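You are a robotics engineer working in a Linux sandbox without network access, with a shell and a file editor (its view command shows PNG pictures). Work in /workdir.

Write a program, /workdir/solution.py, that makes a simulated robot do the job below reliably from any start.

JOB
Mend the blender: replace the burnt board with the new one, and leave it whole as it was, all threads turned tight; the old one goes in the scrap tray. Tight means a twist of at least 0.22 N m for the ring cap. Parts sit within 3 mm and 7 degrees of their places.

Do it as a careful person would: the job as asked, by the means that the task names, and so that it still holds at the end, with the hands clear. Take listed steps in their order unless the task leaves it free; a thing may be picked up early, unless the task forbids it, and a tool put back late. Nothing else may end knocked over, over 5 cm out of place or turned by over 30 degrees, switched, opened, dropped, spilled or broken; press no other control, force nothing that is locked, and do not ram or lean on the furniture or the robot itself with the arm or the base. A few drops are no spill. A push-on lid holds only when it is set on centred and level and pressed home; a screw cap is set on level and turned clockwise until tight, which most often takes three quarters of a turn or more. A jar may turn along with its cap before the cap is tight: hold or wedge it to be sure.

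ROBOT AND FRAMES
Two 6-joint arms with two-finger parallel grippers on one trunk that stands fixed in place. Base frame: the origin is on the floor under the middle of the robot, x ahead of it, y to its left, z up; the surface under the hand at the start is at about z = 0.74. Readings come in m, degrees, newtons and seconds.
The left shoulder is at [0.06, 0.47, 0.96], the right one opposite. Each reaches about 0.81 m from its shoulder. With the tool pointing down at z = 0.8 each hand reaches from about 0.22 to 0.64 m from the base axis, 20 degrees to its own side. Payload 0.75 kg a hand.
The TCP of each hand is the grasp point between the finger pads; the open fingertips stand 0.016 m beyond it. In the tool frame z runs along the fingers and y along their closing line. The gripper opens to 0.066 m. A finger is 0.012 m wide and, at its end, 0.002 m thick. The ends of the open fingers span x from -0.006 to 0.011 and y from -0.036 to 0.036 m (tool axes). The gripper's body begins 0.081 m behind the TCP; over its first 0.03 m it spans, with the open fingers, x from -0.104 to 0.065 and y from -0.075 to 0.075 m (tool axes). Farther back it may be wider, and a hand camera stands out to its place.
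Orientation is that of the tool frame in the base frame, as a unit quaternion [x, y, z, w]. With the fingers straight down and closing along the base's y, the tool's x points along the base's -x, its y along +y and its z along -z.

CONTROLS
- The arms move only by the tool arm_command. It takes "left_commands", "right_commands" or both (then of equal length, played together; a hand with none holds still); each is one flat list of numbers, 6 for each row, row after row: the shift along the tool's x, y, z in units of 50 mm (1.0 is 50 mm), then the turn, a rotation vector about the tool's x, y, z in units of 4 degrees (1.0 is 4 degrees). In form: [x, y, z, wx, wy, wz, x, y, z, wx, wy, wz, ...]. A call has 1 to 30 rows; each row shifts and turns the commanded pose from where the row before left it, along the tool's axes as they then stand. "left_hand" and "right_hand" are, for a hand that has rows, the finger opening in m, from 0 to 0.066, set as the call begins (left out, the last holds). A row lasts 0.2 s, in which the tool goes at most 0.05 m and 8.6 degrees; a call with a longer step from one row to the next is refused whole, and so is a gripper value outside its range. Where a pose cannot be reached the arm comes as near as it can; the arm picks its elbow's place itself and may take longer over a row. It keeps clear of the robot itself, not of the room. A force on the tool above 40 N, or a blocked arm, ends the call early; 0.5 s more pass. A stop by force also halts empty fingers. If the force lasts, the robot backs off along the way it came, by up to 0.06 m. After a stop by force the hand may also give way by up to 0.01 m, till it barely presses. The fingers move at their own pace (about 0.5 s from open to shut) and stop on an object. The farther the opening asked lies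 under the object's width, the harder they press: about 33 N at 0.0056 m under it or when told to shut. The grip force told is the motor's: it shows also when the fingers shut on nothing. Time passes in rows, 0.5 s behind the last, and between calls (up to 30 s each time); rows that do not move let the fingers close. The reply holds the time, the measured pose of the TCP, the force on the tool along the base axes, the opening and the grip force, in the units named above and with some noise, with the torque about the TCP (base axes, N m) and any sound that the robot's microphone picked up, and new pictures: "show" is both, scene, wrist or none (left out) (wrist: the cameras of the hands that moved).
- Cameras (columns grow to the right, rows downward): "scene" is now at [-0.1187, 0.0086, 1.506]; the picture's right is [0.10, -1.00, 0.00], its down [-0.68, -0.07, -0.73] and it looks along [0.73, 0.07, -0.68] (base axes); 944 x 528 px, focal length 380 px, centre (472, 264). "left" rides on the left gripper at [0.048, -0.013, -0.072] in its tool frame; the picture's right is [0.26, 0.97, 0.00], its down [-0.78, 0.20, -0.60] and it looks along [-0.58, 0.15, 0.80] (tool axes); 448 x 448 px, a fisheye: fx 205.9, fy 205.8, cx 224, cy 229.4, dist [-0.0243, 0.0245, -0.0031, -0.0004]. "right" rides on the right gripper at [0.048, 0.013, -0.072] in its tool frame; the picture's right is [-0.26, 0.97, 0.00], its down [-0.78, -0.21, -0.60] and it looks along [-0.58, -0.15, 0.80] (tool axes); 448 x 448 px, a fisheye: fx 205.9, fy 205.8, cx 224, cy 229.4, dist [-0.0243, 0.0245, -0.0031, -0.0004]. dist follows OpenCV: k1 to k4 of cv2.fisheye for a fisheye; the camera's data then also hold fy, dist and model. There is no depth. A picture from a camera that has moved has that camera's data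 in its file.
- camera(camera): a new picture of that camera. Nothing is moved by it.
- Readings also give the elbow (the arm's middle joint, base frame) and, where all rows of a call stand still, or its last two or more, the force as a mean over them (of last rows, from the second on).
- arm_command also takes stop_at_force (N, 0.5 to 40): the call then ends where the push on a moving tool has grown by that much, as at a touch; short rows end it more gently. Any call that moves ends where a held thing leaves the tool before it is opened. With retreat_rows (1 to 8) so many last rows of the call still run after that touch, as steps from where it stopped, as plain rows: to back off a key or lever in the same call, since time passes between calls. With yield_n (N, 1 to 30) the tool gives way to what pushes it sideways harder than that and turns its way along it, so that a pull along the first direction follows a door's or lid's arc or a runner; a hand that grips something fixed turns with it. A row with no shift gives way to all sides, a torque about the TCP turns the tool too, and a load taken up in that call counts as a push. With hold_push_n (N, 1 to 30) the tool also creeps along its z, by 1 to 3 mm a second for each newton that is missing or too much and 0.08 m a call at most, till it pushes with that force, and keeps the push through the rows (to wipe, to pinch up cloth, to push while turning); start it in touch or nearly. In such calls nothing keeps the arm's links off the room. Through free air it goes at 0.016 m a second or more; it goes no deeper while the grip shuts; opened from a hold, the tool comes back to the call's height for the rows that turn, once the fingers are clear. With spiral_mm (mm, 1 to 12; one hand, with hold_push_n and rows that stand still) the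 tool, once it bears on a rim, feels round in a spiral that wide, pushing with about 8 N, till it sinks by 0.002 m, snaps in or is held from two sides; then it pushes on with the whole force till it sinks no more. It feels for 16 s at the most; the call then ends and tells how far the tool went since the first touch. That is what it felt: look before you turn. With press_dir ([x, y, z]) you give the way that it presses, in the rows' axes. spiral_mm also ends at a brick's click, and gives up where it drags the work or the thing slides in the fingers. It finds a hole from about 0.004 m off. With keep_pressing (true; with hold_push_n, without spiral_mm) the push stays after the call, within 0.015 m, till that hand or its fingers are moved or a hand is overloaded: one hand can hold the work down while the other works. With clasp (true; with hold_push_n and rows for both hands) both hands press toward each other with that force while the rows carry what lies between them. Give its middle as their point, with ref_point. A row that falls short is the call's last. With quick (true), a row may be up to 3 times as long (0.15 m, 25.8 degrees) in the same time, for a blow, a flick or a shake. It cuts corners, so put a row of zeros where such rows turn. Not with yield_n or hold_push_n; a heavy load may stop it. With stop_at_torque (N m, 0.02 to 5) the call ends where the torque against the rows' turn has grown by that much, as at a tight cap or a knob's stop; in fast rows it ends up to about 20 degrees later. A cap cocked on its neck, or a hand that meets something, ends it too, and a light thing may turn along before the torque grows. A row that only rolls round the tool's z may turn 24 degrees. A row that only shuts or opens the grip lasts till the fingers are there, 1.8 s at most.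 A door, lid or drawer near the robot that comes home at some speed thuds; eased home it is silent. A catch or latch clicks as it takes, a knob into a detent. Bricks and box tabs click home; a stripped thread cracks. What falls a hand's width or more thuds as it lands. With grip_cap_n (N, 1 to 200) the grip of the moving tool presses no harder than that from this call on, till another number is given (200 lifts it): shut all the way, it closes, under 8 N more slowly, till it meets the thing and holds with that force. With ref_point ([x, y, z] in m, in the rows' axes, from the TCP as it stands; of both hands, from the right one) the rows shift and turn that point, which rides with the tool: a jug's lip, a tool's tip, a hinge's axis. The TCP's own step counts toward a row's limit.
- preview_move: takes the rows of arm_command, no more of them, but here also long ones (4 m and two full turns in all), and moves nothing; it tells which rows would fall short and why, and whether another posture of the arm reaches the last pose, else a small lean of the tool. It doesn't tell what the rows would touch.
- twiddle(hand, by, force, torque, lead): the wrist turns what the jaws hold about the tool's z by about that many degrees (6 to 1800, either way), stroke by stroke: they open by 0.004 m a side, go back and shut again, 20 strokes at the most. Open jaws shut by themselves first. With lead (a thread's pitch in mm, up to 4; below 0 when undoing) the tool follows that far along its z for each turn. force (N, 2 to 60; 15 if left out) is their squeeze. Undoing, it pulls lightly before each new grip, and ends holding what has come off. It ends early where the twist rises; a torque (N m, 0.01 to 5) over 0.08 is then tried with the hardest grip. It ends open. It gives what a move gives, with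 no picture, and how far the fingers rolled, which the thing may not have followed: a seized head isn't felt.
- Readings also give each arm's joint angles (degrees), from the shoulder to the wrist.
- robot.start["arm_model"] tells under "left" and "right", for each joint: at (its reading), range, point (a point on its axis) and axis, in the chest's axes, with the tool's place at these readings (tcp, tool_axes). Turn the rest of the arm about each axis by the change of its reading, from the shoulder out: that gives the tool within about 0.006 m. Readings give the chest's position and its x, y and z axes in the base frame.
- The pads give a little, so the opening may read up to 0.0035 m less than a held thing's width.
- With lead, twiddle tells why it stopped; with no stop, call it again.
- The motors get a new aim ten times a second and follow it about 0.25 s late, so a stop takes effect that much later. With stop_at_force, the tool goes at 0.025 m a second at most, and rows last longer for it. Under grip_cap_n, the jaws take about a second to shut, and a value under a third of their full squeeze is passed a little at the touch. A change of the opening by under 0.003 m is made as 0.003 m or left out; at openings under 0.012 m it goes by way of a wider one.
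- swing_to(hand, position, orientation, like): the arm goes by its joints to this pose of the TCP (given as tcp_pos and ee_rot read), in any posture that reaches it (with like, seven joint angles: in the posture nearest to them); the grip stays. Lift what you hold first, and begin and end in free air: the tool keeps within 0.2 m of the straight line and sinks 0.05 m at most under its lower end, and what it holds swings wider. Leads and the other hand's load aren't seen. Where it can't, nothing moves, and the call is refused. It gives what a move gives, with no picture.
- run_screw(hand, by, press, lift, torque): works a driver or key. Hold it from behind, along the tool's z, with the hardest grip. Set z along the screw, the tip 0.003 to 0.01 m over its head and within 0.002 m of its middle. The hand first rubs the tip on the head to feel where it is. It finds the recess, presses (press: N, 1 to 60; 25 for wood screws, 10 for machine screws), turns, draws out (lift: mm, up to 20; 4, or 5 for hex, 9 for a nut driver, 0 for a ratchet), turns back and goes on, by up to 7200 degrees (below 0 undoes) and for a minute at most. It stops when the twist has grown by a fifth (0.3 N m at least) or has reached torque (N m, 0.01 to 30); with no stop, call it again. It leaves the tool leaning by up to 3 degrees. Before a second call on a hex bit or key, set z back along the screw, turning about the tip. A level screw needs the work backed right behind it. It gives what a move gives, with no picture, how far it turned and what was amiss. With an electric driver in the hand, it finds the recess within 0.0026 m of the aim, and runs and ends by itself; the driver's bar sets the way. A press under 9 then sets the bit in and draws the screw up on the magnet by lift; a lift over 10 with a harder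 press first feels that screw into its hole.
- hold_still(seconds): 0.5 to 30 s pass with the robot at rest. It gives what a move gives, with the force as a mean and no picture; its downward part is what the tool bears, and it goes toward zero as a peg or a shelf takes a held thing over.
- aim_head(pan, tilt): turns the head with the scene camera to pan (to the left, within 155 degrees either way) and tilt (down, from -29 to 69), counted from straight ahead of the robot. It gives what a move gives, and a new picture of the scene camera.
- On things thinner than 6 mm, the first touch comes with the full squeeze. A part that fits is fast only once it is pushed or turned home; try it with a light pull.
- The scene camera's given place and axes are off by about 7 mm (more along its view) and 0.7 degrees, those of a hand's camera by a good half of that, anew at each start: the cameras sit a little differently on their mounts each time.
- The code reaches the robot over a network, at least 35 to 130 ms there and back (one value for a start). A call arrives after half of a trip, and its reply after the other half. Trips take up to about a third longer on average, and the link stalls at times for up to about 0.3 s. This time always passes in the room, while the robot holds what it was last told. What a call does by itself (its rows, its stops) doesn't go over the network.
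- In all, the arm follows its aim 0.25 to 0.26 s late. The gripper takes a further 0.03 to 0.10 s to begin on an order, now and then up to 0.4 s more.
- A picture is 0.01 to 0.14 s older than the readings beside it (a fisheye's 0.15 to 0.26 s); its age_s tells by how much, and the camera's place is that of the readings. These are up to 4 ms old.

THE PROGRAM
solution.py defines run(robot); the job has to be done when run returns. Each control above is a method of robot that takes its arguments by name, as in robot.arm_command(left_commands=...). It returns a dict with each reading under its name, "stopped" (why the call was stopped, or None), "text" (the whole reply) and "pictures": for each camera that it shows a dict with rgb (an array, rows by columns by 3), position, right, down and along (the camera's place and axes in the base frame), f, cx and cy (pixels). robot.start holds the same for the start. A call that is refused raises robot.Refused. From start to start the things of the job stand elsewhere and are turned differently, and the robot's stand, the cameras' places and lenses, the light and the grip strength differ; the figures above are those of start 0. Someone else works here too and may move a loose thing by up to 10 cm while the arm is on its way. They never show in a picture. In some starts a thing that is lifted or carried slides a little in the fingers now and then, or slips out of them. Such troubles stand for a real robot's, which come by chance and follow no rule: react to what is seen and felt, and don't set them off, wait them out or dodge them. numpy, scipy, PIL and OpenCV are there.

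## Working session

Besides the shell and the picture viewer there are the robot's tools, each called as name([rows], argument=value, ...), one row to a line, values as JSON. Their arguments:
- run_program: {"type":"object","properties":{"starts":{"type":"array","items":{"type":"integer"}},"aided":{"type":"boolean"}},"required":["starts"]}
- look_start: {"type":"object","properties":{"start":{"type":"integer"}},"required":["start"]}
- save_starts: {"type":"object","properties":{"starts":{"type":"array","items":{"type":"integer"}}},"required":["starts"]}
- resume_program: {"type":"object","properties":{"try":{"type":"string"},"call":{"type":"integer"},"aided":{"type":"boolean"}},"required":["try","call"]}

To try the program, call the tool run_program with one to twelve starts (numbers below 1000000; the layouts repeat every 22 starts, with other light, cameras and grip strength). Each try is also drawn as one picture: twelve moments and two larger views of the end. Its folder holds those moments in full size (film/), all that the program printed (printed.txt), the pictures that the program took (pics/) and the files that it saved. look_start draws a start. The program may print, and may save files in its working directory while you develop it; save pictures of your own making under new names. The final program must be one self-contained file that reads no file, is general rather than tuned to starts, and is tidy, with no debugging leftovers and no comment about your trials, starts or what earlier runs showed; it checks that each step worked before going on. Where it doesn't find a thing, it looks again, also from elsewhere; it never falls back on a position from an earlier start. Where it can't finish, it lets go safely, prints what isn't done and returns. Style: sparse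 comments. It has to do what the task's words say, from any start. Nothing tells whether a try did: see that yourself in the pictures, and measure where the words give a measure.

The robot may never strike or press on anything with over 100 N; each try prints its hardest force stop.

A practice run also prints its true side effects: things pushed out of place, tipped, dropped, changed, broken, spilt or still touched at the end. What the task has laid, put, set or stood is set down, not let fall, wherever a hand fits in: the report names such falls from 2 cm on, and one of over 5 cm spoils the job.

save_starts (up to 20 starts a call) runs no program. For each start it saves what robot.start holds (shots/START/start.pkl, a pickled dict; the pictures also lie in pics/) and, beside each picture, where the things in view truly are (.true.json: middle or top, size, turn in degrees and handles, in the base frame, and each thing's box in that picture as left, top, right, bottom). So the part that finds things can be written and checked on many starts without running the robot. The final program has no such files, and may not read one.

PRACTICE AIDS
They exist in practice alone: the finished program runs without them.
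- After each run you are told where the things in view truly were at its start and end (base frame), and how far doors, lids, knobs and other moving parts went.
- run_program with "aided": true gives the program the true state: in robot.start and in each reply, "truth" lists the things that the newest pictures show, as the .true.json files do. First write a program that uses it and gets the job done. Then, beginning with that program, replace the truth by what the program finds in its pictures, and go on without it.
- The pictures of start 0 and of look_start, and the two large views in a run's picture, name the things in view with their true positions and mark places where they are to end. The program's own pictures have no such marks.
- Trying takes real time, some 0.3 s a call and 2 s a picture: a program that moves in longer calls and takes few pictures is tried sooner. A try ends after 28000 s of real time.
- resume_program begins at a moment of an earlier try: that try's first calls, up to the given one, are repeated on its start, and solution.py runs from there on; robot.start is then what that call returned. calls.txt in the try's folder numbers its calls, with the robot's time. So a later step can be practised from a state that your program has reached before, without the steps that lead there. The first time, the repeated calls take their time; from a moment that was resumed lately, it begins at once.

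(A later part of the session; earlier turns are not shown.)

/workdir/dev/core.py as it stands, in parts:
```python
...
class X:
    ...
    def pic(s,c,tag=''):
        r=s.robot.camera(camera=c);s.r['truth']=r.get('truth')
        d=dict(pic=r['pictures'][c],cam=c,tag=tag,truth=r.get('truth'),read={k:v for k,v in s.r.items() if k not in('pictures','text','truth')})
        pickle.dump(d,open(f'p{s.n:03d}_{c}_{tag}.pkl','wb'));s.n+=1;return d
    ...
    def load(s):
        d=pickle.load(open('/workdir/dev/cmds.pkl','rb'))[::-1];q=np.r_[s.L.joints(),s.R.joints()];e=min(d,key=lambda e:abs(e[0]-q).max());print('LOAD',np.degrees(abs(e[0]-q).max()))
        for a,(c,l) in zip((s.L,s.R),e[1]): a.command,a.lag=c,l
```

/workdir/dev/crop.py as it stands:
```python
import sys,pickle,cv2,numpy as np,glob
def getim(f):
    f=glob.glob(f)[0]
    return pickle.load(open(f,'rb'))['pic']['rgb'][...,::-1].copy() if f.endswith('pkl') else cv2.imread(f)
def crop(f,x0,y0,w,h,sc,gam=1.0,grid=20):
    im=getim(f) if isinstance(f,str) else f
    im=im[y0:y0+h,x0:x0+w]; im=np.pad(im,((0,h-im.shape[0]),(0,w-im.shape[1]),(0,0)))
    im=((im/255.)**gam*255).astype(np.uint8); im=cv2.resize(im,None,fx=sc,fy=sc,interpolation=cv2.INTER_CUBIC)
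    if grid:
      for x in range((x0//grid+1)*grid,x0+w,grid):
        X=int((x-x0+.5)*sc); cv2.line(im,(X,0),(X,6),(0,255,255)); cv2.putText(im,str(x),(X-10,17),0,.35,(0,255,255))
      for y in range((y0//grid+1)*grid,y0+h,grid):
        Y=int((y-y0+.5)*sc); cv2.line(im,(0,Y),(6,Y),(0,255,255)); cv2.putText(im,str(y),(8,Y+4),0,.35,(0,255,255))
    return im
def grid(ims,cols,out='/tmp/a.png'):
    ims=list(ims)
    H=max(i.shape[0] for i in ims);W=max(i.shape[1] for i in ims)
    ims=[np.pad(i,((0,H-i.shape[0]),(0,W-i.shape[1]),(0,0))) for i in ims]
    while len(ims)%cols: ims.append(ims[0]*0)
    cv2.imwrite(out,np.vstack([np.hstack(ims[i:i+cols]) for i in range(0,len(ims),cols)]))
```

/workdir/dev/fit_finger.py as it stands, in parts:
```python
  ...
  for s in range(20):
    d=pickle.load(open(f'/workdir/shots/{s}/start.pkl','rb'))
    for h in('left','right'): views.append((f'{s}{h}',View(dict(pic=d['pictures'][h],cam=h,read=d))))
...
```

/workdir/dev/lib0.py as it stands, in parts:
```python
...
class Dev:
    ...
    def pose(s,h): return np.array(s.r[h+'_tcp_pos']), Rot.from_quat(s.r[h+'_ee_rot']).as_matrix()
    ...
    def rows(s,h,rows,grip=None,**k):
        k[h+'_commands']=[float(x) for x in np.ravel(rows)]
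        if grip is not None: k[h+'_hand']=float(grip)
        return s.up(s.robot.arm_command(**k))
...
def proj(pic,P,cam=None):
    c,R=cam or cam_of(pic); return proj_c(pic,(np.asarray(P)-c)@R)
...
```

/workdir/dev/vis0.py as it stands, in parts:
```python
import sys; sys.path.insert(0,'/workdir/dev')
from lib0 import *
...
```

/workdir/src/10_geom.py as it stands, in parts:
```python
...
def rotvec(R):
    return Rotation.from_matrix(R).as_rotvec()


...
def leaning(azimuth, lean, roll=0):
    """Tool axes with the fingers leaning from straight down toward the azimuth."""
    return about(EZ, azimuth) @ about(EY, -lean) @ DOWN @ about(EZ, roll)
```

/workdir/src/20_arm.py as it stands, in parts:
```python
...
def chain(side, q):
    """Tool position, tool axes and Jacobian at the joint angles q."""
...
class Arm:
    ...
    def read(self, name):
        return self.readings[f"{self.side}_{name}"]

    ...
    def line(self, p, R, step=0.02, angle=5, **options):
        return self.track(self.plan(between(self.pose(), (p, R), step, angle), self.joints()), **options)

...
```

View /tmp/a.png

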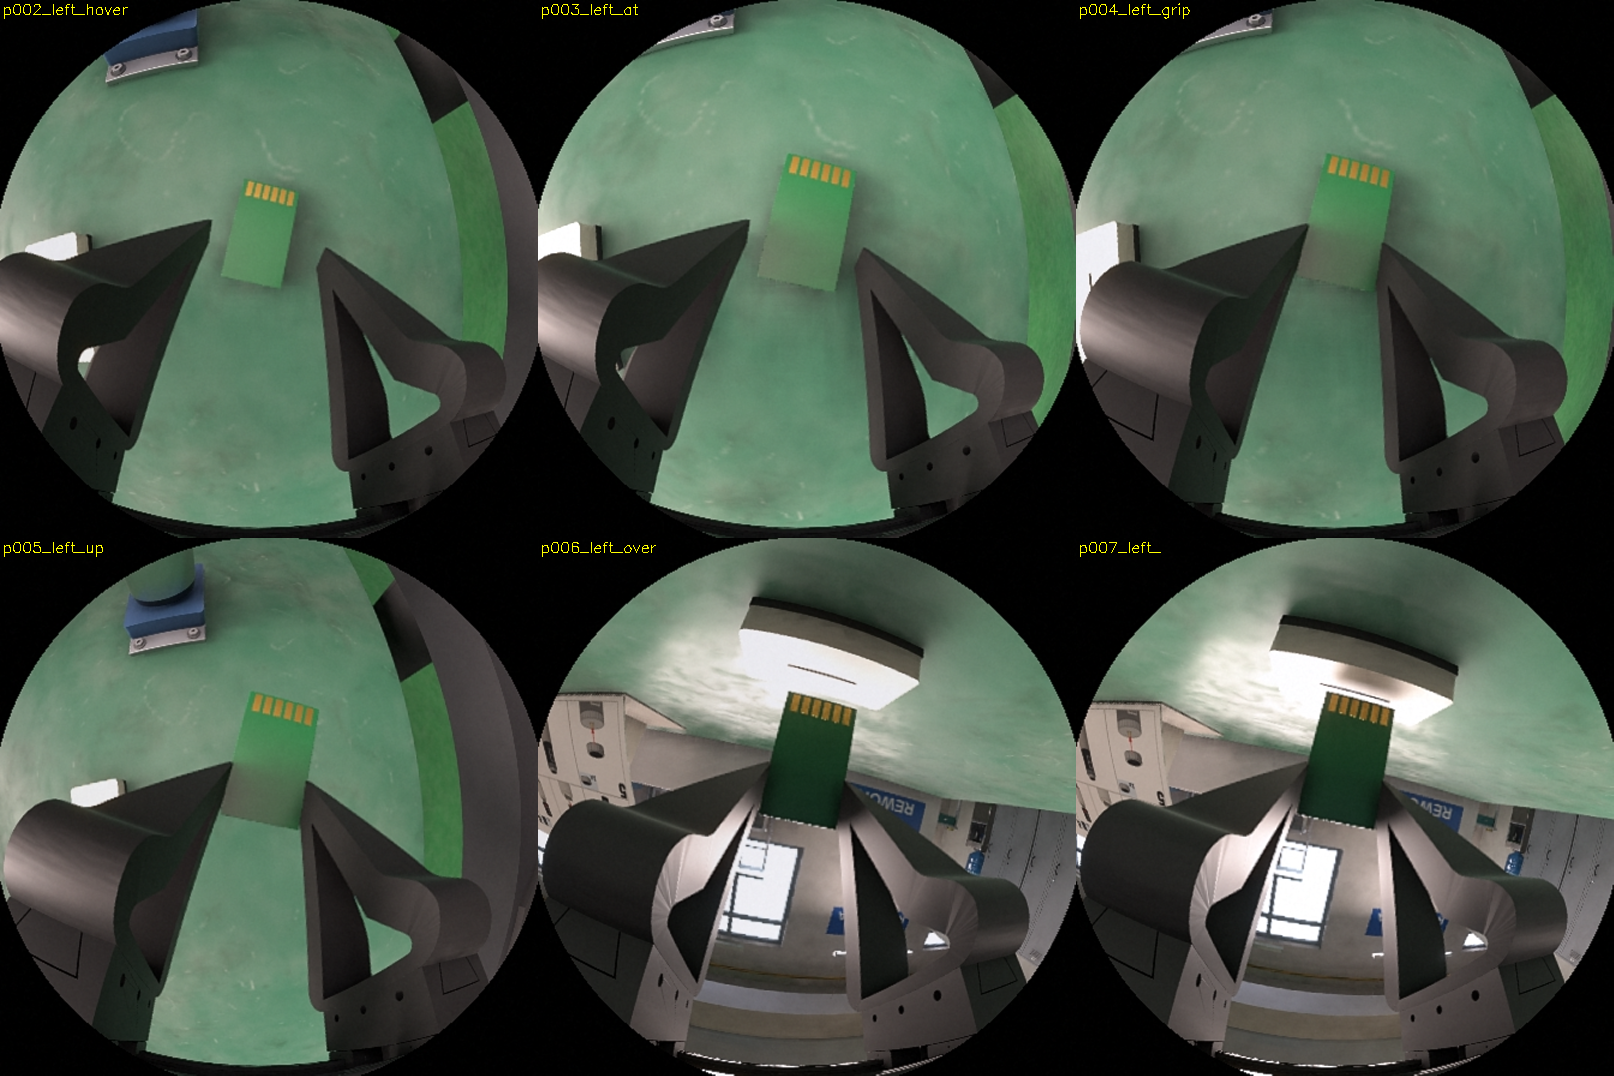

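```bash
cd /workdir
cat > dev/top.py <<'EOF'
import sys; sys.path.insert(0,'/workdir/dev')
from vis0 import *
ims=[]
for s in [0,1,2,3,4,7,9,11,12,16,17,19]:
    d=pickle.load(open(f'shots/{s}/start.pkl','rb'));p=d['pictures']['scene']
    xs=np.arange(1.0,.1,-.0025);ys=np.arange(.8,-.5,-.0025);G=np.stack(np.meshgrid(xs,ys,indexing='ij')+[np.full((len(xs),len(ys)),.74)],-1) if False else np.stack([*np.meshgrid(xs,ys,indexing='ij'),np.full((len(xs),len(ys)),.74)],-1)
    uv=proj(p,G.reshape(-1,3)).reshape(len(xs),len(ys),2).astype(np.float32)
    im=cv2.remap(p['rgb'][...,::-1].copy(),uv[...,0],uv[...,1],cv2.INTER_LINEAR)
    for x in np.arange(.2,1,.1): cv2.line(im,(0,int((1-x)/.0025)),(12,int((1-x)/.0025)),(0,255,255));cv2.putText(im,'%.1f'%x,(12,int((1-x)/.0025)+4),0,.35,(0,255,255))
    for y in np.arange(-.4,.8,.1): cv2.line(im,(int((.8-y)/.0025),350),(int((.8-y)/.0025),360),(0,255,255));cv2.putText(im,'%.1f'%y,(int((.8-y)/.0025)-10,348),0,.35,(0,255,255))
    cv2.putText(im,str(s),(40,20),0,.7,(0,0,255),2);ims.append(im)
grid(ims,3)
EOF
python3 dev/top.py
```

```text
(no output)
```

View /tmp/a.png

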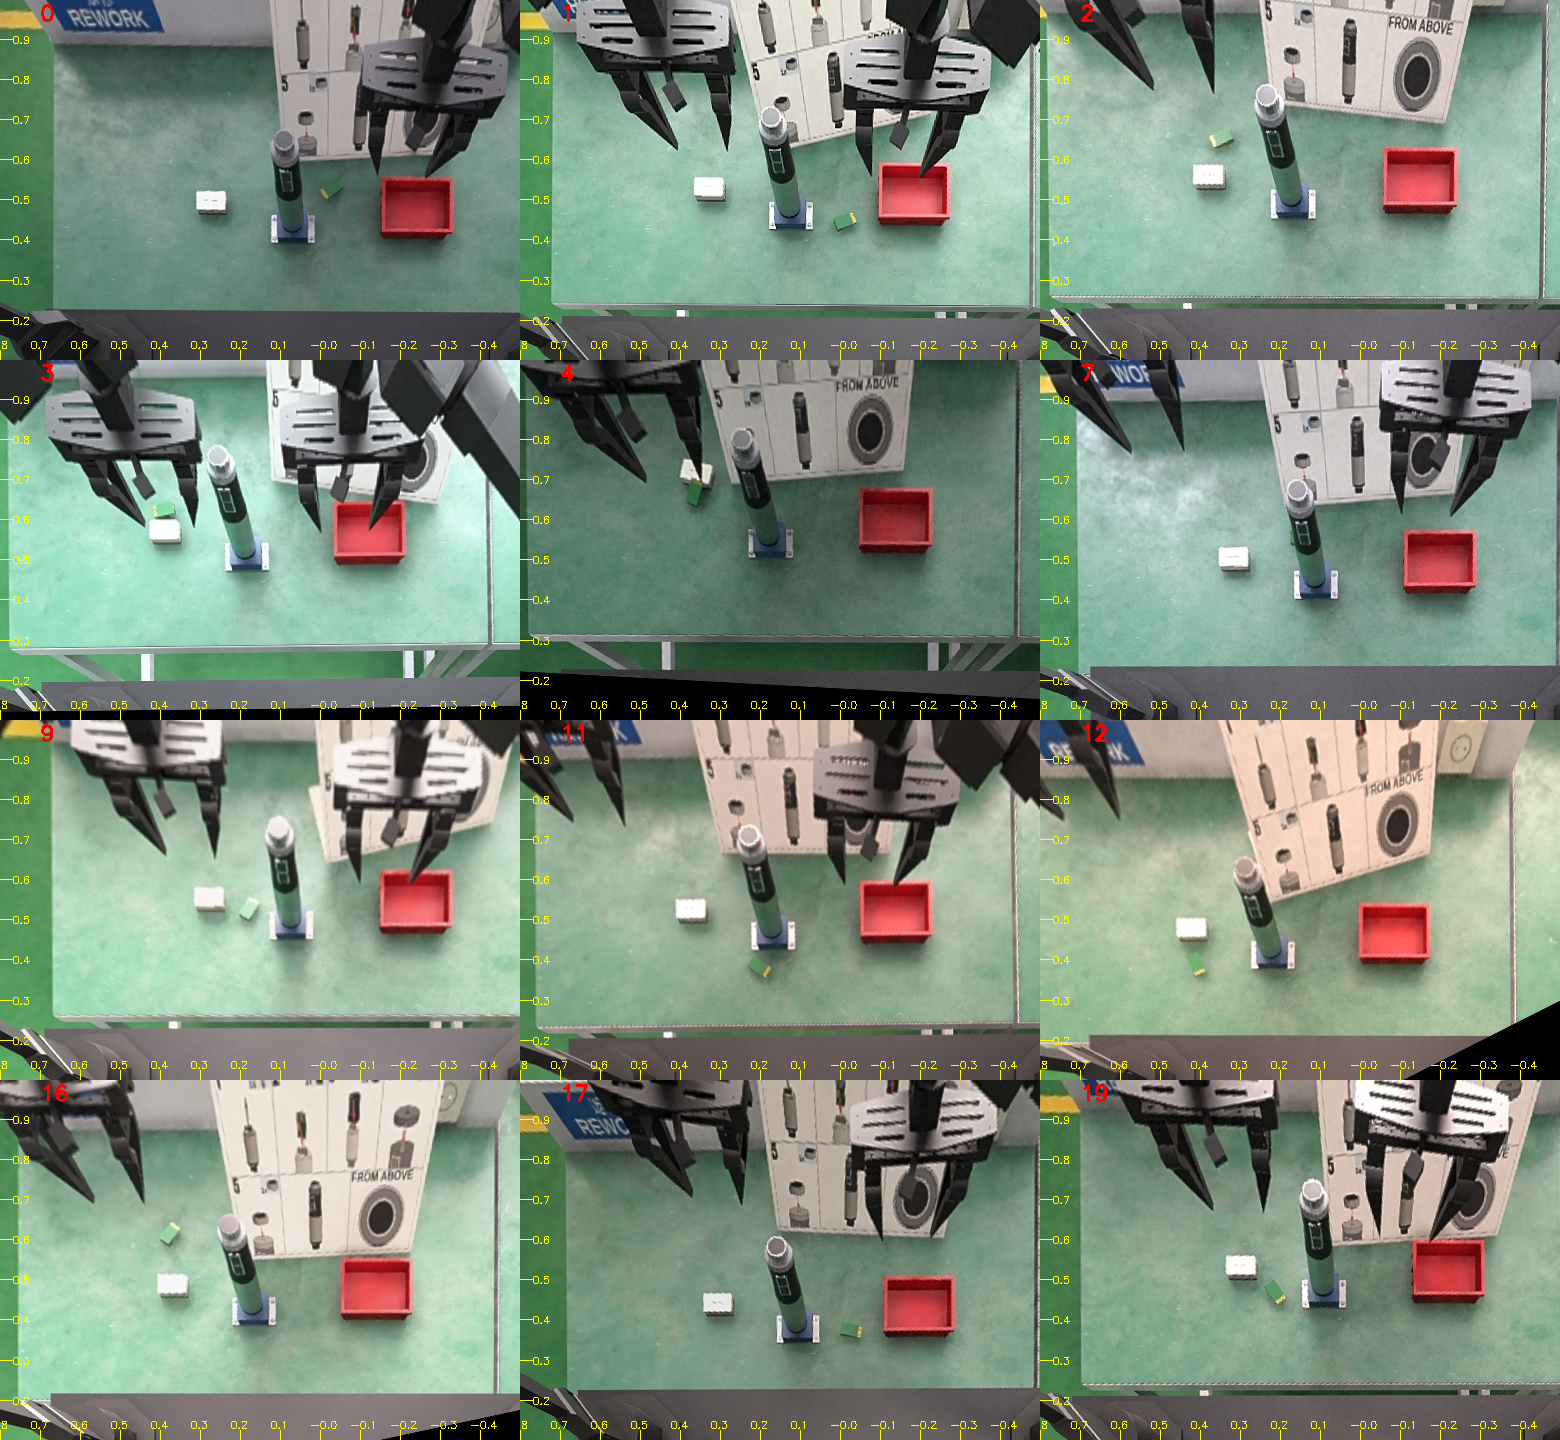

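```bash
cd /workdir; cat > /tmp/t.py <<'EOF'
import sys; sys.path.insert(0,'/workdir/dev')
from core import *
o={'left':[],'right':[]}
for s in range(20):
    d=pickle.load(open(f'shots/{s}/start.pkl','rb'))
    for h in o:
        p=d['pictures'][h];a=Arm(None,d,h);P,R=a.pose();C=np.array([p['right'],p['down'],p['along']]).T
        o[h].append(np.r_[R.T@(p['position']-P),rotvec(R.T@C)])
print({k:v for k,v in p.items() if k!='rgb'})
for h in o: print(h,np.mean(o[h],0).round(5).tolist(),np.std(o[h],0))
print({k:v for k,v in d['pictures']['scene'].items() if k!='rgb'})
import json
for s in range(20):
    t=json.load(open(f'shots/{s}/pics/000_scene.true.json'))['things'];g={}
    for x in t:
        if 'centre' in x: g[x['name']]=x
    b=np.array(g['blender body']['centre']) if 'blender body' in g else np.array(g['top knob']['centre'])
    print(s,b[:2],[(n[:5],(np.array(g[n]['centre'])-b)[:2].round(3).tolist(),g[n]['yaw'],g[n]['tilt']) for n in('board block','scrap tray','new board') if n in g])
EOF
python3 /tmp/t.py; cat runs/007_start17/solution.py; cat dev/lib0.py | head -60
```

```text
{'position': array([ 0.235 , -0.0504,  1.1673]), 'right': array([ 0.2536,  0.9672, -0.0114]), 'down': array([ 0.7775, -0.1968,  0.5973]), 'along': array([ 0.5755, -0.1603, -0.8019]), 'f': 205.9, 'cx': 224.0, 'cy': 229.4, 'fy': 205.8, 'dist': array([-0.0243,  0.0245, -0.0031, -0.0004]), 'model': 'fisheye', 'age_s': 0.242}
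left [0.04818, -0.01288, -0.0732, -0.54464, -0.41932, 1.26323] [0.0007 0.0007 0.0002 0.001  0.0008 0.001 ]
right [0.04817, 0.0129, -0.07274, -0.44908, -0.58314, 1.75979] [0.0004 0.0005 0.0001 0.001  0.0009 0.001 ]
{'position': array([-0.1343,  0.0143,  1.4859]), 'right': array([ 0.1931, -0.9812,  0.    ]), 'down': array([-0.8258, -0.1626, -0.5401]), 'along': array([ 0.5299,  0.1043, -0.8416]), 'f': 332.6, 'cx': 472.0, 'cy': 264.0, 'age_s': 0.032}
0 [0.42 0.07] [('scrap', [0.04, -0.3], -90.0, 0), ('new b', [0.099, -0.095], 36.0, 86)]
1 [0.47 0.12] [('board', [0.06, 0.2], -90.0, 0), ('scrap', [0.04, -0.3], -90.0, 0), ('new b', [-0.014, -0.135], -156.0, 86)]
2 [0.47 0.17] [('new b', [0.155, 0.173], 22.0, 86)]
3 [0.52 0.17] [('scrap', [0.04, -0.3], -90.0, 0), ('new b', [0.117, 0.205], 8.0, 86)]
4 [0.52 0.17] [('new b', [0.117, 0.181], -114.0, 101)]
5 [0.47 0.12] [('board', [0.06, 0.2], -90.0, 0), ('scrap', [0.04, -0.3], -90.0, 0), ('new b', [0.184, 0.191], 85.0, 86)]
6 [0.42 0.12] [('board', [0.06, 0.2], -90.0, 0), ('scrap', [0.04, -0.3], -90.0, 0), ('new b', [0.061, 0.105], 4.0, 86)]
7 [0.42 0.12] [('board', [0.06, 0.2], -90.0, 0), ('scrap', [0.04, -0.3], -90.0, 0), ('new b', [0.114, 0.037], -180.0, 86)]
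8 [0.52 0.17] [('board', [0.06, 0.2], -90.0, 0), ('new b', [-0.079, 0.215], 62.0, 86)]
9 [0.47 0.07] [('board', [0.06, 0.2], -90.0, 0), ('scrap', [0.04, -0.3], -90.0, 0), ('new b', [0.04, 0.104], -121.0, 86)]
10 [0.47 0.17] [('board', [0.06, 0.2], -90.0, 0), ('new b', [-0.116, 0.092], -95.0, 86)]
11 [0.47 0.17] [('board', [0.06, 0.2], -90.0, 0), ('scrap', [0.04, -0.3], -90.0, 0), ('new b', [-0.08, 0.034], 148.0, 86)]
12 [0.42 0.22] [('new b', [-0.025, 0.191], 113.0, 86)]
13 [0.42 0.12] [('board', [0.06, 0.2], -90.0, 0), ('scrap', [0.04, -0.3], -90.0, 0), ('new b', [0.095, 0.061], -76.0, 86)]
14 [0.47 0.12] [('board', [0.06, 0.2], -90.0, 0), ('scrap', [0.04, -0.3], -90.0, 0), ('new b', [0.134, 0.03], -30.0, 86)]
15 [0.42 0.12] [('scrap', [0.04, -0.3], -90.0, 0), ('new b', [-0.119, 0.119], -10.0, 86)]
16 [0.42 0.17] [('board', [0.06, 0.2], -90.0, 0), ('new b', [0.192, 0.209], -126.0, 86)]
17 [0.37 0.12] [('board', [0.06, 0.2], -90.0, 0), ('scrap', [0.04, -0.3], -90.0, 0), ('new b', [-0.006, -0.135], 169.0, 86)]
18 [0.47 0.12] [('scrap', [0.04, -0.3], -90.0, 0), ('new b', [0.106, 0.115], -101.0, 86)]
19 [0.47 0.07] [('board', [0.06, 0.2], -90.0, 0), ('new b', [0.001, 0.119], 127.0, 86)]
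import sys; sys.path.insert(0,'/workdir/dev')
from lib0 import *
def run(robot):
    D=Dev(robot)
    D.swing('right',[0.3,-0.4,1.1],DOWN)
    D.swing('left',[0.3,0.45,1.05],DOWN)
    robot.aim_head(pan=8,tilt=48); D.pic('scene')
    B=np.array(D.truth('top knob')['centre']); B[2]=0
    def shot(h,p,R,tag):
        try:
            D.swing(h,p,R); D.rows(h,np.zeros((2,6))); D.pic(h,tag)
        except robot.Refused as e: print('refused',tag,e)
    for h,y in(('left',.35),('right',-.35)):
        D.swing(h,[0.3,y,0.85],DOWN)
        for g in(.05,.035,.02,.008,0,.03,.066):
            D.grip(h,g); D.rows(h,np.zeros((2,6))); D.pic(h,'g')
        D.swing(h,[0.3,y,1.05],DOWN)
    L=np.array([0.06,0.47,0]); u=(B-L)/np.linalg.norm(B-L); az=np.degrees(np.arctan2(u[1],u[0]))
    shot('left',B-0.15*u+[0,0,1.02],tilt_R(az,0),'a')
    shot('left',B-0.10*u+[0,0,0.95],tilt_R(az,10),'a')
    shot('left',B-0.10*u+[0,0,0.86],tilt_R(az,10),'a')
    shot('left',B-0.10*u+[0,0,0.95],tilt_R(az,10),'a')
    shot('left',B-0.07*u+[0,0,0.97],tilt_R(az,35),'a')
    shot('left',B+[0.0,0.18,0.92],tilt_R(-60,0),'a')
    shot('left',B+[0.0,0.12,1.03],tilt_R(-40,0),'a')
    for a,t in((0,0),(-45,0),(-90,0),(-45,0),(0,0),(45,0),(90,0),(0,0),(0,12),(0,0),(-90,12),(-90,0),(-45,15),(-45,0)):
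        shot('left',B+[0,0,1.02],tilt_R(a,t),'top')
    for d in((.03,0,0),(0,0,0),(-.03,0,0),(0,0,0),(0,.03,0),(0,0,0),(0,-.03,0),(0,0,0),(0,0,.03),(0,0,0)):
        shot('left',B+[0,0,1.02]+d,tilt_R(0,0),'d')
import numpy as np, json, pickle
from scipy.spatial.transform import Rotation as Rot
np.set_printoptions(precision=4, suppress=True, linewidth=200)
DOWN = np.array([[-1.,0,0],[0,1,0],[0,0,-1]])
def rot(ax, deg): return Rot.from_euler(ax, deg, degrees=True).as_matrix()
def rv(R): return Rot.from_matrix(R).as_rotvec()
def mat(v): return Rot.from_rotvec(v).as_matrix()
class Dev:
    def __init__(s, robot):
        s.robot=robot; s.r=dict(robot.start); s.n=0; s.log=[]
    def up(s, r):
        s.r.update(r); return r
    def pose(s,h): return np.array(s.r[h+'_tcp_pos']), Rot.from_quat(s.r[h+'_ee_rot']).as_matrix()
    def swing(s,h,p,R,**k):
        return s.up(s.robot.swing_to(hand=h,position=[float(x) for x in p],orientation=[float(x) for x in Rot.from_matrix(R).as_quat()],**k))
    def rows(s,h,rows,grip=None,**k):
        k[h+'_commands']=[float(x) for x in np.ravel(rows)]
        if grip is not None: k[h+'_hand']=float(grip)
        return s.up(s.robot.arm_command(**k))
    def rel(s,h,d,w=(0,0,0),step=0.02,astep=6,still=1,**k):
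        p,R=s.pose(h); d=np.array(d,float); w=np.array(w,float)
        n=int(max(1,np.ceil(np.linalg.norm(d)/step),np.ceil(np.degrees(np.linalg.norm(w))/astep)))
        n=min(n,30-still); rows=[]
        for i in range(n):
            Ri=mat(w*i/n)@R
            rows.append(np.r_[Ri.T@d/n/0.05, np.degrees(Ri.T@w/n)/4])
        rows+= [np.zeros(6)]*still
        return s.rows(h,rows,**k)
    def goto(s,h,p,R,it=2,**k):
        for i in range(it):
            q,Q=s.pose(h)
            r=s.rel(h,np.array(p)-q,rv(R@Q.T),**k)
            if r['stopped']: break
        return r
    def grip(s,h,w,**k): return s.rows(h,np.zeros((3,6)),grip=w,**k)
    def pic(s,c,tag=''):
        r=s.robot.camera(camera=c); s.r['truth']=r.get('truth')
        d=dict(pic=r['pictures'][c],cam=c,tag=tag,truth=r.get('truth'),read={k:v for k,v in s.r.items() if k not in('pictures','text','truth')})
        pickle.dump(d,open(f'p{s.n:03d}_{c}_{tag}.pkl','wb')); s.n+=1
        return r['pictures'][c]
    def truth(s,name):
        for t in s.r.get('truth') or []:
            if t['name']==name and 'centre' in t: return t
    def say(s,tag,h='left',names=()):
        p,R=s.pose(h); r=s.r
        print(tag,'t',r['t'],'p',p,'rv',np.round(np.degrees(rv(R@DOWN.T)),1),'F',r[h+'_wrist_force'],'T',r[h+'_wrist_torque'],'g',r[h+'_grip_width'],r[h+'_grip_force'],'stop',r['stopped'])
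        for l in r['text'].split('\n'):
            if not l.startswith(('left_','right_','chest','head pan','t:','left joints','right joints')): print('     |',l)
        for n in names:
            t=s.truth(n)
            if t: print('     ',n,t['centre'],t['yaw'],t['tilt'],t['foot_top_z'])

def cam_of(pic): return np.array(pic['position'],float), np.array([pic['right'],pic['down'],pic['along']],float).T
def proj_c(pic,P):
    P=np.asarray(P,float)
    if pic.get('model')!='fisheye': return np.stack([pic['cx']+pic['f']*P[...,0]/P[...,2],pic['cy']+pic['f']*P[...,1]/P[...,2]],-1)
    r=np.hypot(P[...,0],P[...,1])+1e-12; th=np.arctan2(r,P[...,2]); k=pic['dist']; t2=th*th
    d=th*(1+t2*(k[0]+t2*(k[1]+t2*(k[2]+t2*k[3]))))/r
    return np.stack([pic['cx']+pic['f']*d*P[...,0],pic['cy']+pic['fy']*d*P[...,1]],-1)
def proj(pic,P,cam=None):
```

```bash
cd /workdir; cat > /tmp/t.py <<'EOF'
import sys; sys.path.insert(0,'/workdir/dev')
from core import *
for run in('007_start6','007_start17','007_start11','029_start6','008_start6','006_start6'):
  for h in('left','right'):
    o=[]
    for f in sorted(glob.glob(f'runs/{run}/p*_{h}_*.pkl')):
        d=pickle.load(open(f,'rb'));p=d['pic'];a=Arm(None,d['read'],h);P,R=a.pose();C=np.array([p['right'],p['down'],p['along']]).T
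        q=np.radians(np.delete(a.read('joint angles'),2));P0,R0,_=chain(h,q)
        o.append(np.r_[R.T@(p['position']-a.read('tcp_pos')),rotvec(R.T@C),a.read('tcp_pos')-P0,R.T@(p['position']-P0)])
    if o: print(run,h,len(o),np.median(o,0).round(4).tolist(),(1.48*np.median(abs(o-np.median(o,0)),0)).round(4))
for s in (0,1,6,11,17):
    d=pickle.load(open(f'shots/{s}/start.pkl','rb'));print(d['chest position'],d['chest axes'],d['arm_model']['left']['tcp'] if isinstance(d['arm_model']['left'],dict) else '')
EOF
python3 /tmp/t.py
```

```text
007_start6 left 38 [0.0483, -0.0121, -0.073, -0.5448, -0.4196, 1.2628, 0.0001, 0.0001, -0.0001, 0.0483, -0.012, -0.0731] [0.0002 0.0002 0.0002 0.0005 0.0006 0.0005 0.0003 0.0002 0.0002 0.0005 0.0005 0.0004]
007_start6 right 7 [0.0487, 0.0132, -0.0726, -0.4496, -0.5841, 1.7594, 0.0003, 0.0003, 0.0002, 0.0485, 0.0133, -0.0727] [0.0001 0.0002 0.0001 0.0004 0.0002 0.0007 0.0001 0.0004 0.0002 0.0003 0.0002 0.0002]
007_start17 left 38 [0.0478, -0.0123, -0.073, -0.5458, -0.4179, 1.2615, 0.0, -0.0, 0.0, 0.0478, -0.0123, -0.073] [0.0002 0.0003 0.0002 0.0007 0.0007 0.0006 0.0002 0.0002 0.0002 0.0003 0.0002 0.0002]
007_start17 right 7 [0.0483, 0.0133, -0.0727, -0.4509, -0.5823, 1.7576, 0.0, -0.0001, -0.0002, 0.0483, 0.0133, -0.0725] [0.0001 0.0002 0.0001 0.0007 0.0002 0.0007 0.0004 0.0003 0.0002 0.0003 0.0003 0.0001]
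007_start11 left 38 [0.049, -0.0135, -0.0732, -0.5439, -0.4181, 1.2623, -0.0, -0.0002, 0.0, 0.0489, -0.0136, -0.0732] [0.0003 0.0004 0.0002 0.0006 0.0006 0.0006 0.0003 0.0002 0.0002 0.0005 0.0003 0.0004]
007_start11 right 7 [0.0485, 0.0122, -0.0727, -0.4479, -0.5824, 1.7584, 0.0003, -0.0001, 0.0001, 0.0484, 0.0122, -0.0727] [0.     0.     0.0001 0.0004 0.0002 0.0005 0.0003 0.0001 0.0002 0.0004 0.0002 0.0002]
029_start6 left 54 [0.0477, -0.012, -0.0727, -0.545, -0.4193, 1.2627, 0.0, 0.0, -0.0001, 0.0477, -0.012, -0.0726] [0.0001 0.0002 0.0002 0.0005 0.0006 0.0005 0.0003 0.0002 0.0004 0.0004 0.0003 0.0002]
008_start6 left 4 [0.0489, -0.0122, -0.073, -0.545, -0.4194, 1.2635, 0.0001, 0.0001, -0.0, 0.0487, -0.0121, -0.073] [0.0001 0.0001 0.0001 0.0003 0.0003 0.0003 0.0005 0.0002 0.0002 0.0003 0.0006 0.0002]
008_start6 right 4 [0.048, 0.0132, -0.0724, -0.4491, -0.5833, 1.759, -0.0001, -0.0001, -0.0003, 0.0483, 0.0132, -0.0723] [0.     0.     0.0001 0.0003 0.0002 0.0002 0.0001 0.0003 0.0005 0.0004 0.0002 0.0002]
006_start6 left 18 [0.0488, -0.0122, -0.0732, -0.5453, -0.4189, 1.2626, 0.0001, -0.0, 0.0001, 0.0485, -0.0123, -0.0732] [0.0002 0.0003 0.0001 0.0007 0.0007 0.0007 0.0002 0.0002 0.0001 0.0006 0.0003 0.0002]
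006_start6 right 8 [0.0482, 0.0133, -0.0725, -0.4487, -0.5835, 1.7587, 0.0001, 0.0, 0.0003, 0.048, 0.0133, -0.0727] [0.0004 0.0001 0.0001 0.0004 0.0002 0.0008 0.0003 0.0004 0.0001 0.0003 0.0005 0.0004]
[-0.0002, -0.0001, 0.9599] [[1.0, 0.0004, 0.0], [-0.0004, 1.0, 0.0], [0.0, 0.0, 1.0]] [0.3211, 0.7265, 0.1451]
[-0.0002, 0.0, 0.9601] [[1.0, 0.0, 0.0], [0.0, 1.0, 0.0], [0.0, 0.0, 1.0]] [0.3032, 0.1838, 0.136]
[0.0001, 0.0001, 0.9598] [[1.0, 0.0, 0.0], [0.0, 1.0, 0.0], [0.0, 0.0, 1.0]] [0.3032, 0.1835, 0.1359]
[0.0002, -0.0, 0.96] [[1.0, 0.0004, 0.0], [-0.0004, 1.0, 0.0], [0.0, 0.0, 1.0]] [0.3606, 0.3395, 0.1366]
[-0.0001, -0.0, 0.9599] [[1.0, 0.0004, 0.0], [-0.0004, 1.0, 0.0], [0.0, 0.0, 1.0]] [0.3074, 0.177, 0.162]
```

```bash
cd /workdir; ls runs/007_start17 runs/017_start6 runs/018_start6 runs/016_start6 | grep -v scene | tr '\n' ' '; python3 - <<'EOF'
import sys; sys.path.insert(0,'dev')
from crop import *
fs=['runs/007_start6/p022*','runs/007_start17/p022*','runs/007_start11/p022*','runs/007_start11/p019*','runs/024_start6/p000*','runs/023_start6/p000*','runs/022_start6/p000*','runs/022_start6/p003*','runs/019_start6/p000*','runs/022_start6/p001*','runs/022_start6/p029*','runs/024_start6/p023*']
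grid([crop(f,110,70,200,200,2,grid=0) for f in fs],4)
EOF
```

```text
runs/007_start17: calls.txt film film.png p001_left_g.pkl p002_left_g.pkl p003_left_g.pkl p004_left_g.pkl p005_left_g.pkl p006_left_g.pkl p007_left_g.pkl p008_right_g.pkl p009_right_g.pkl p010_right_g.pkl p011_right_g.pkl p012_right_g.pkl p013_right_g.pkl p014_right_g.pkl p015_left_a.pkl p016_left_a.pkl p017_left_a.pkl p018_left_a.pkl p019_left_a.pkl p020_left_a.pkl p021_left_a.pkl p022_left_top.pkl p023_left_top.pkl p024_left_top.pkl p025_left_top.pkl p026_left_top.pkl p027_left_top.pkl p028_left_top.pkl p029_left_top.pkl p030_left_top.pkl p031_left_top.pkl p032_left_top.pkl p033_left_top.pkl p034_left_top.pkl p035_left_top.pkl p036_left_d.pkl p037_left_d.pkl p038_left_d.pkl p039_left_d.pkl p040_left_d.pkl p041_left_d.pkl p042_left_d.pkl p043_left_d.pkl p044_left_d.pkl p045_left_d.pkl pics printed.txt solution.py  runs/016_start6: calls.txt film film.png pics printed.txt solution.py  runs/017_start6: calls.txt film film.png p002_left_ring.pkl p003_right_ring.pkl p004_left_ring.pkl p009_right_turned.pkl p010_left_turned.pkl p015_right_turned.pkl p016_left_turned.pkl p021_right_turned.pkl p022_left_turned.pkl p027_right_turned.pkl p028_left_turned.pkl p033_right_turned.pkl p034_left_turned.pkl pics printed.txt solution.py  runs/018_start6: calls.txt film film.png p010_right_free.pkl p011_right_free.pkl p012_left_free.pkl pics printed.txt solution.py 
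```

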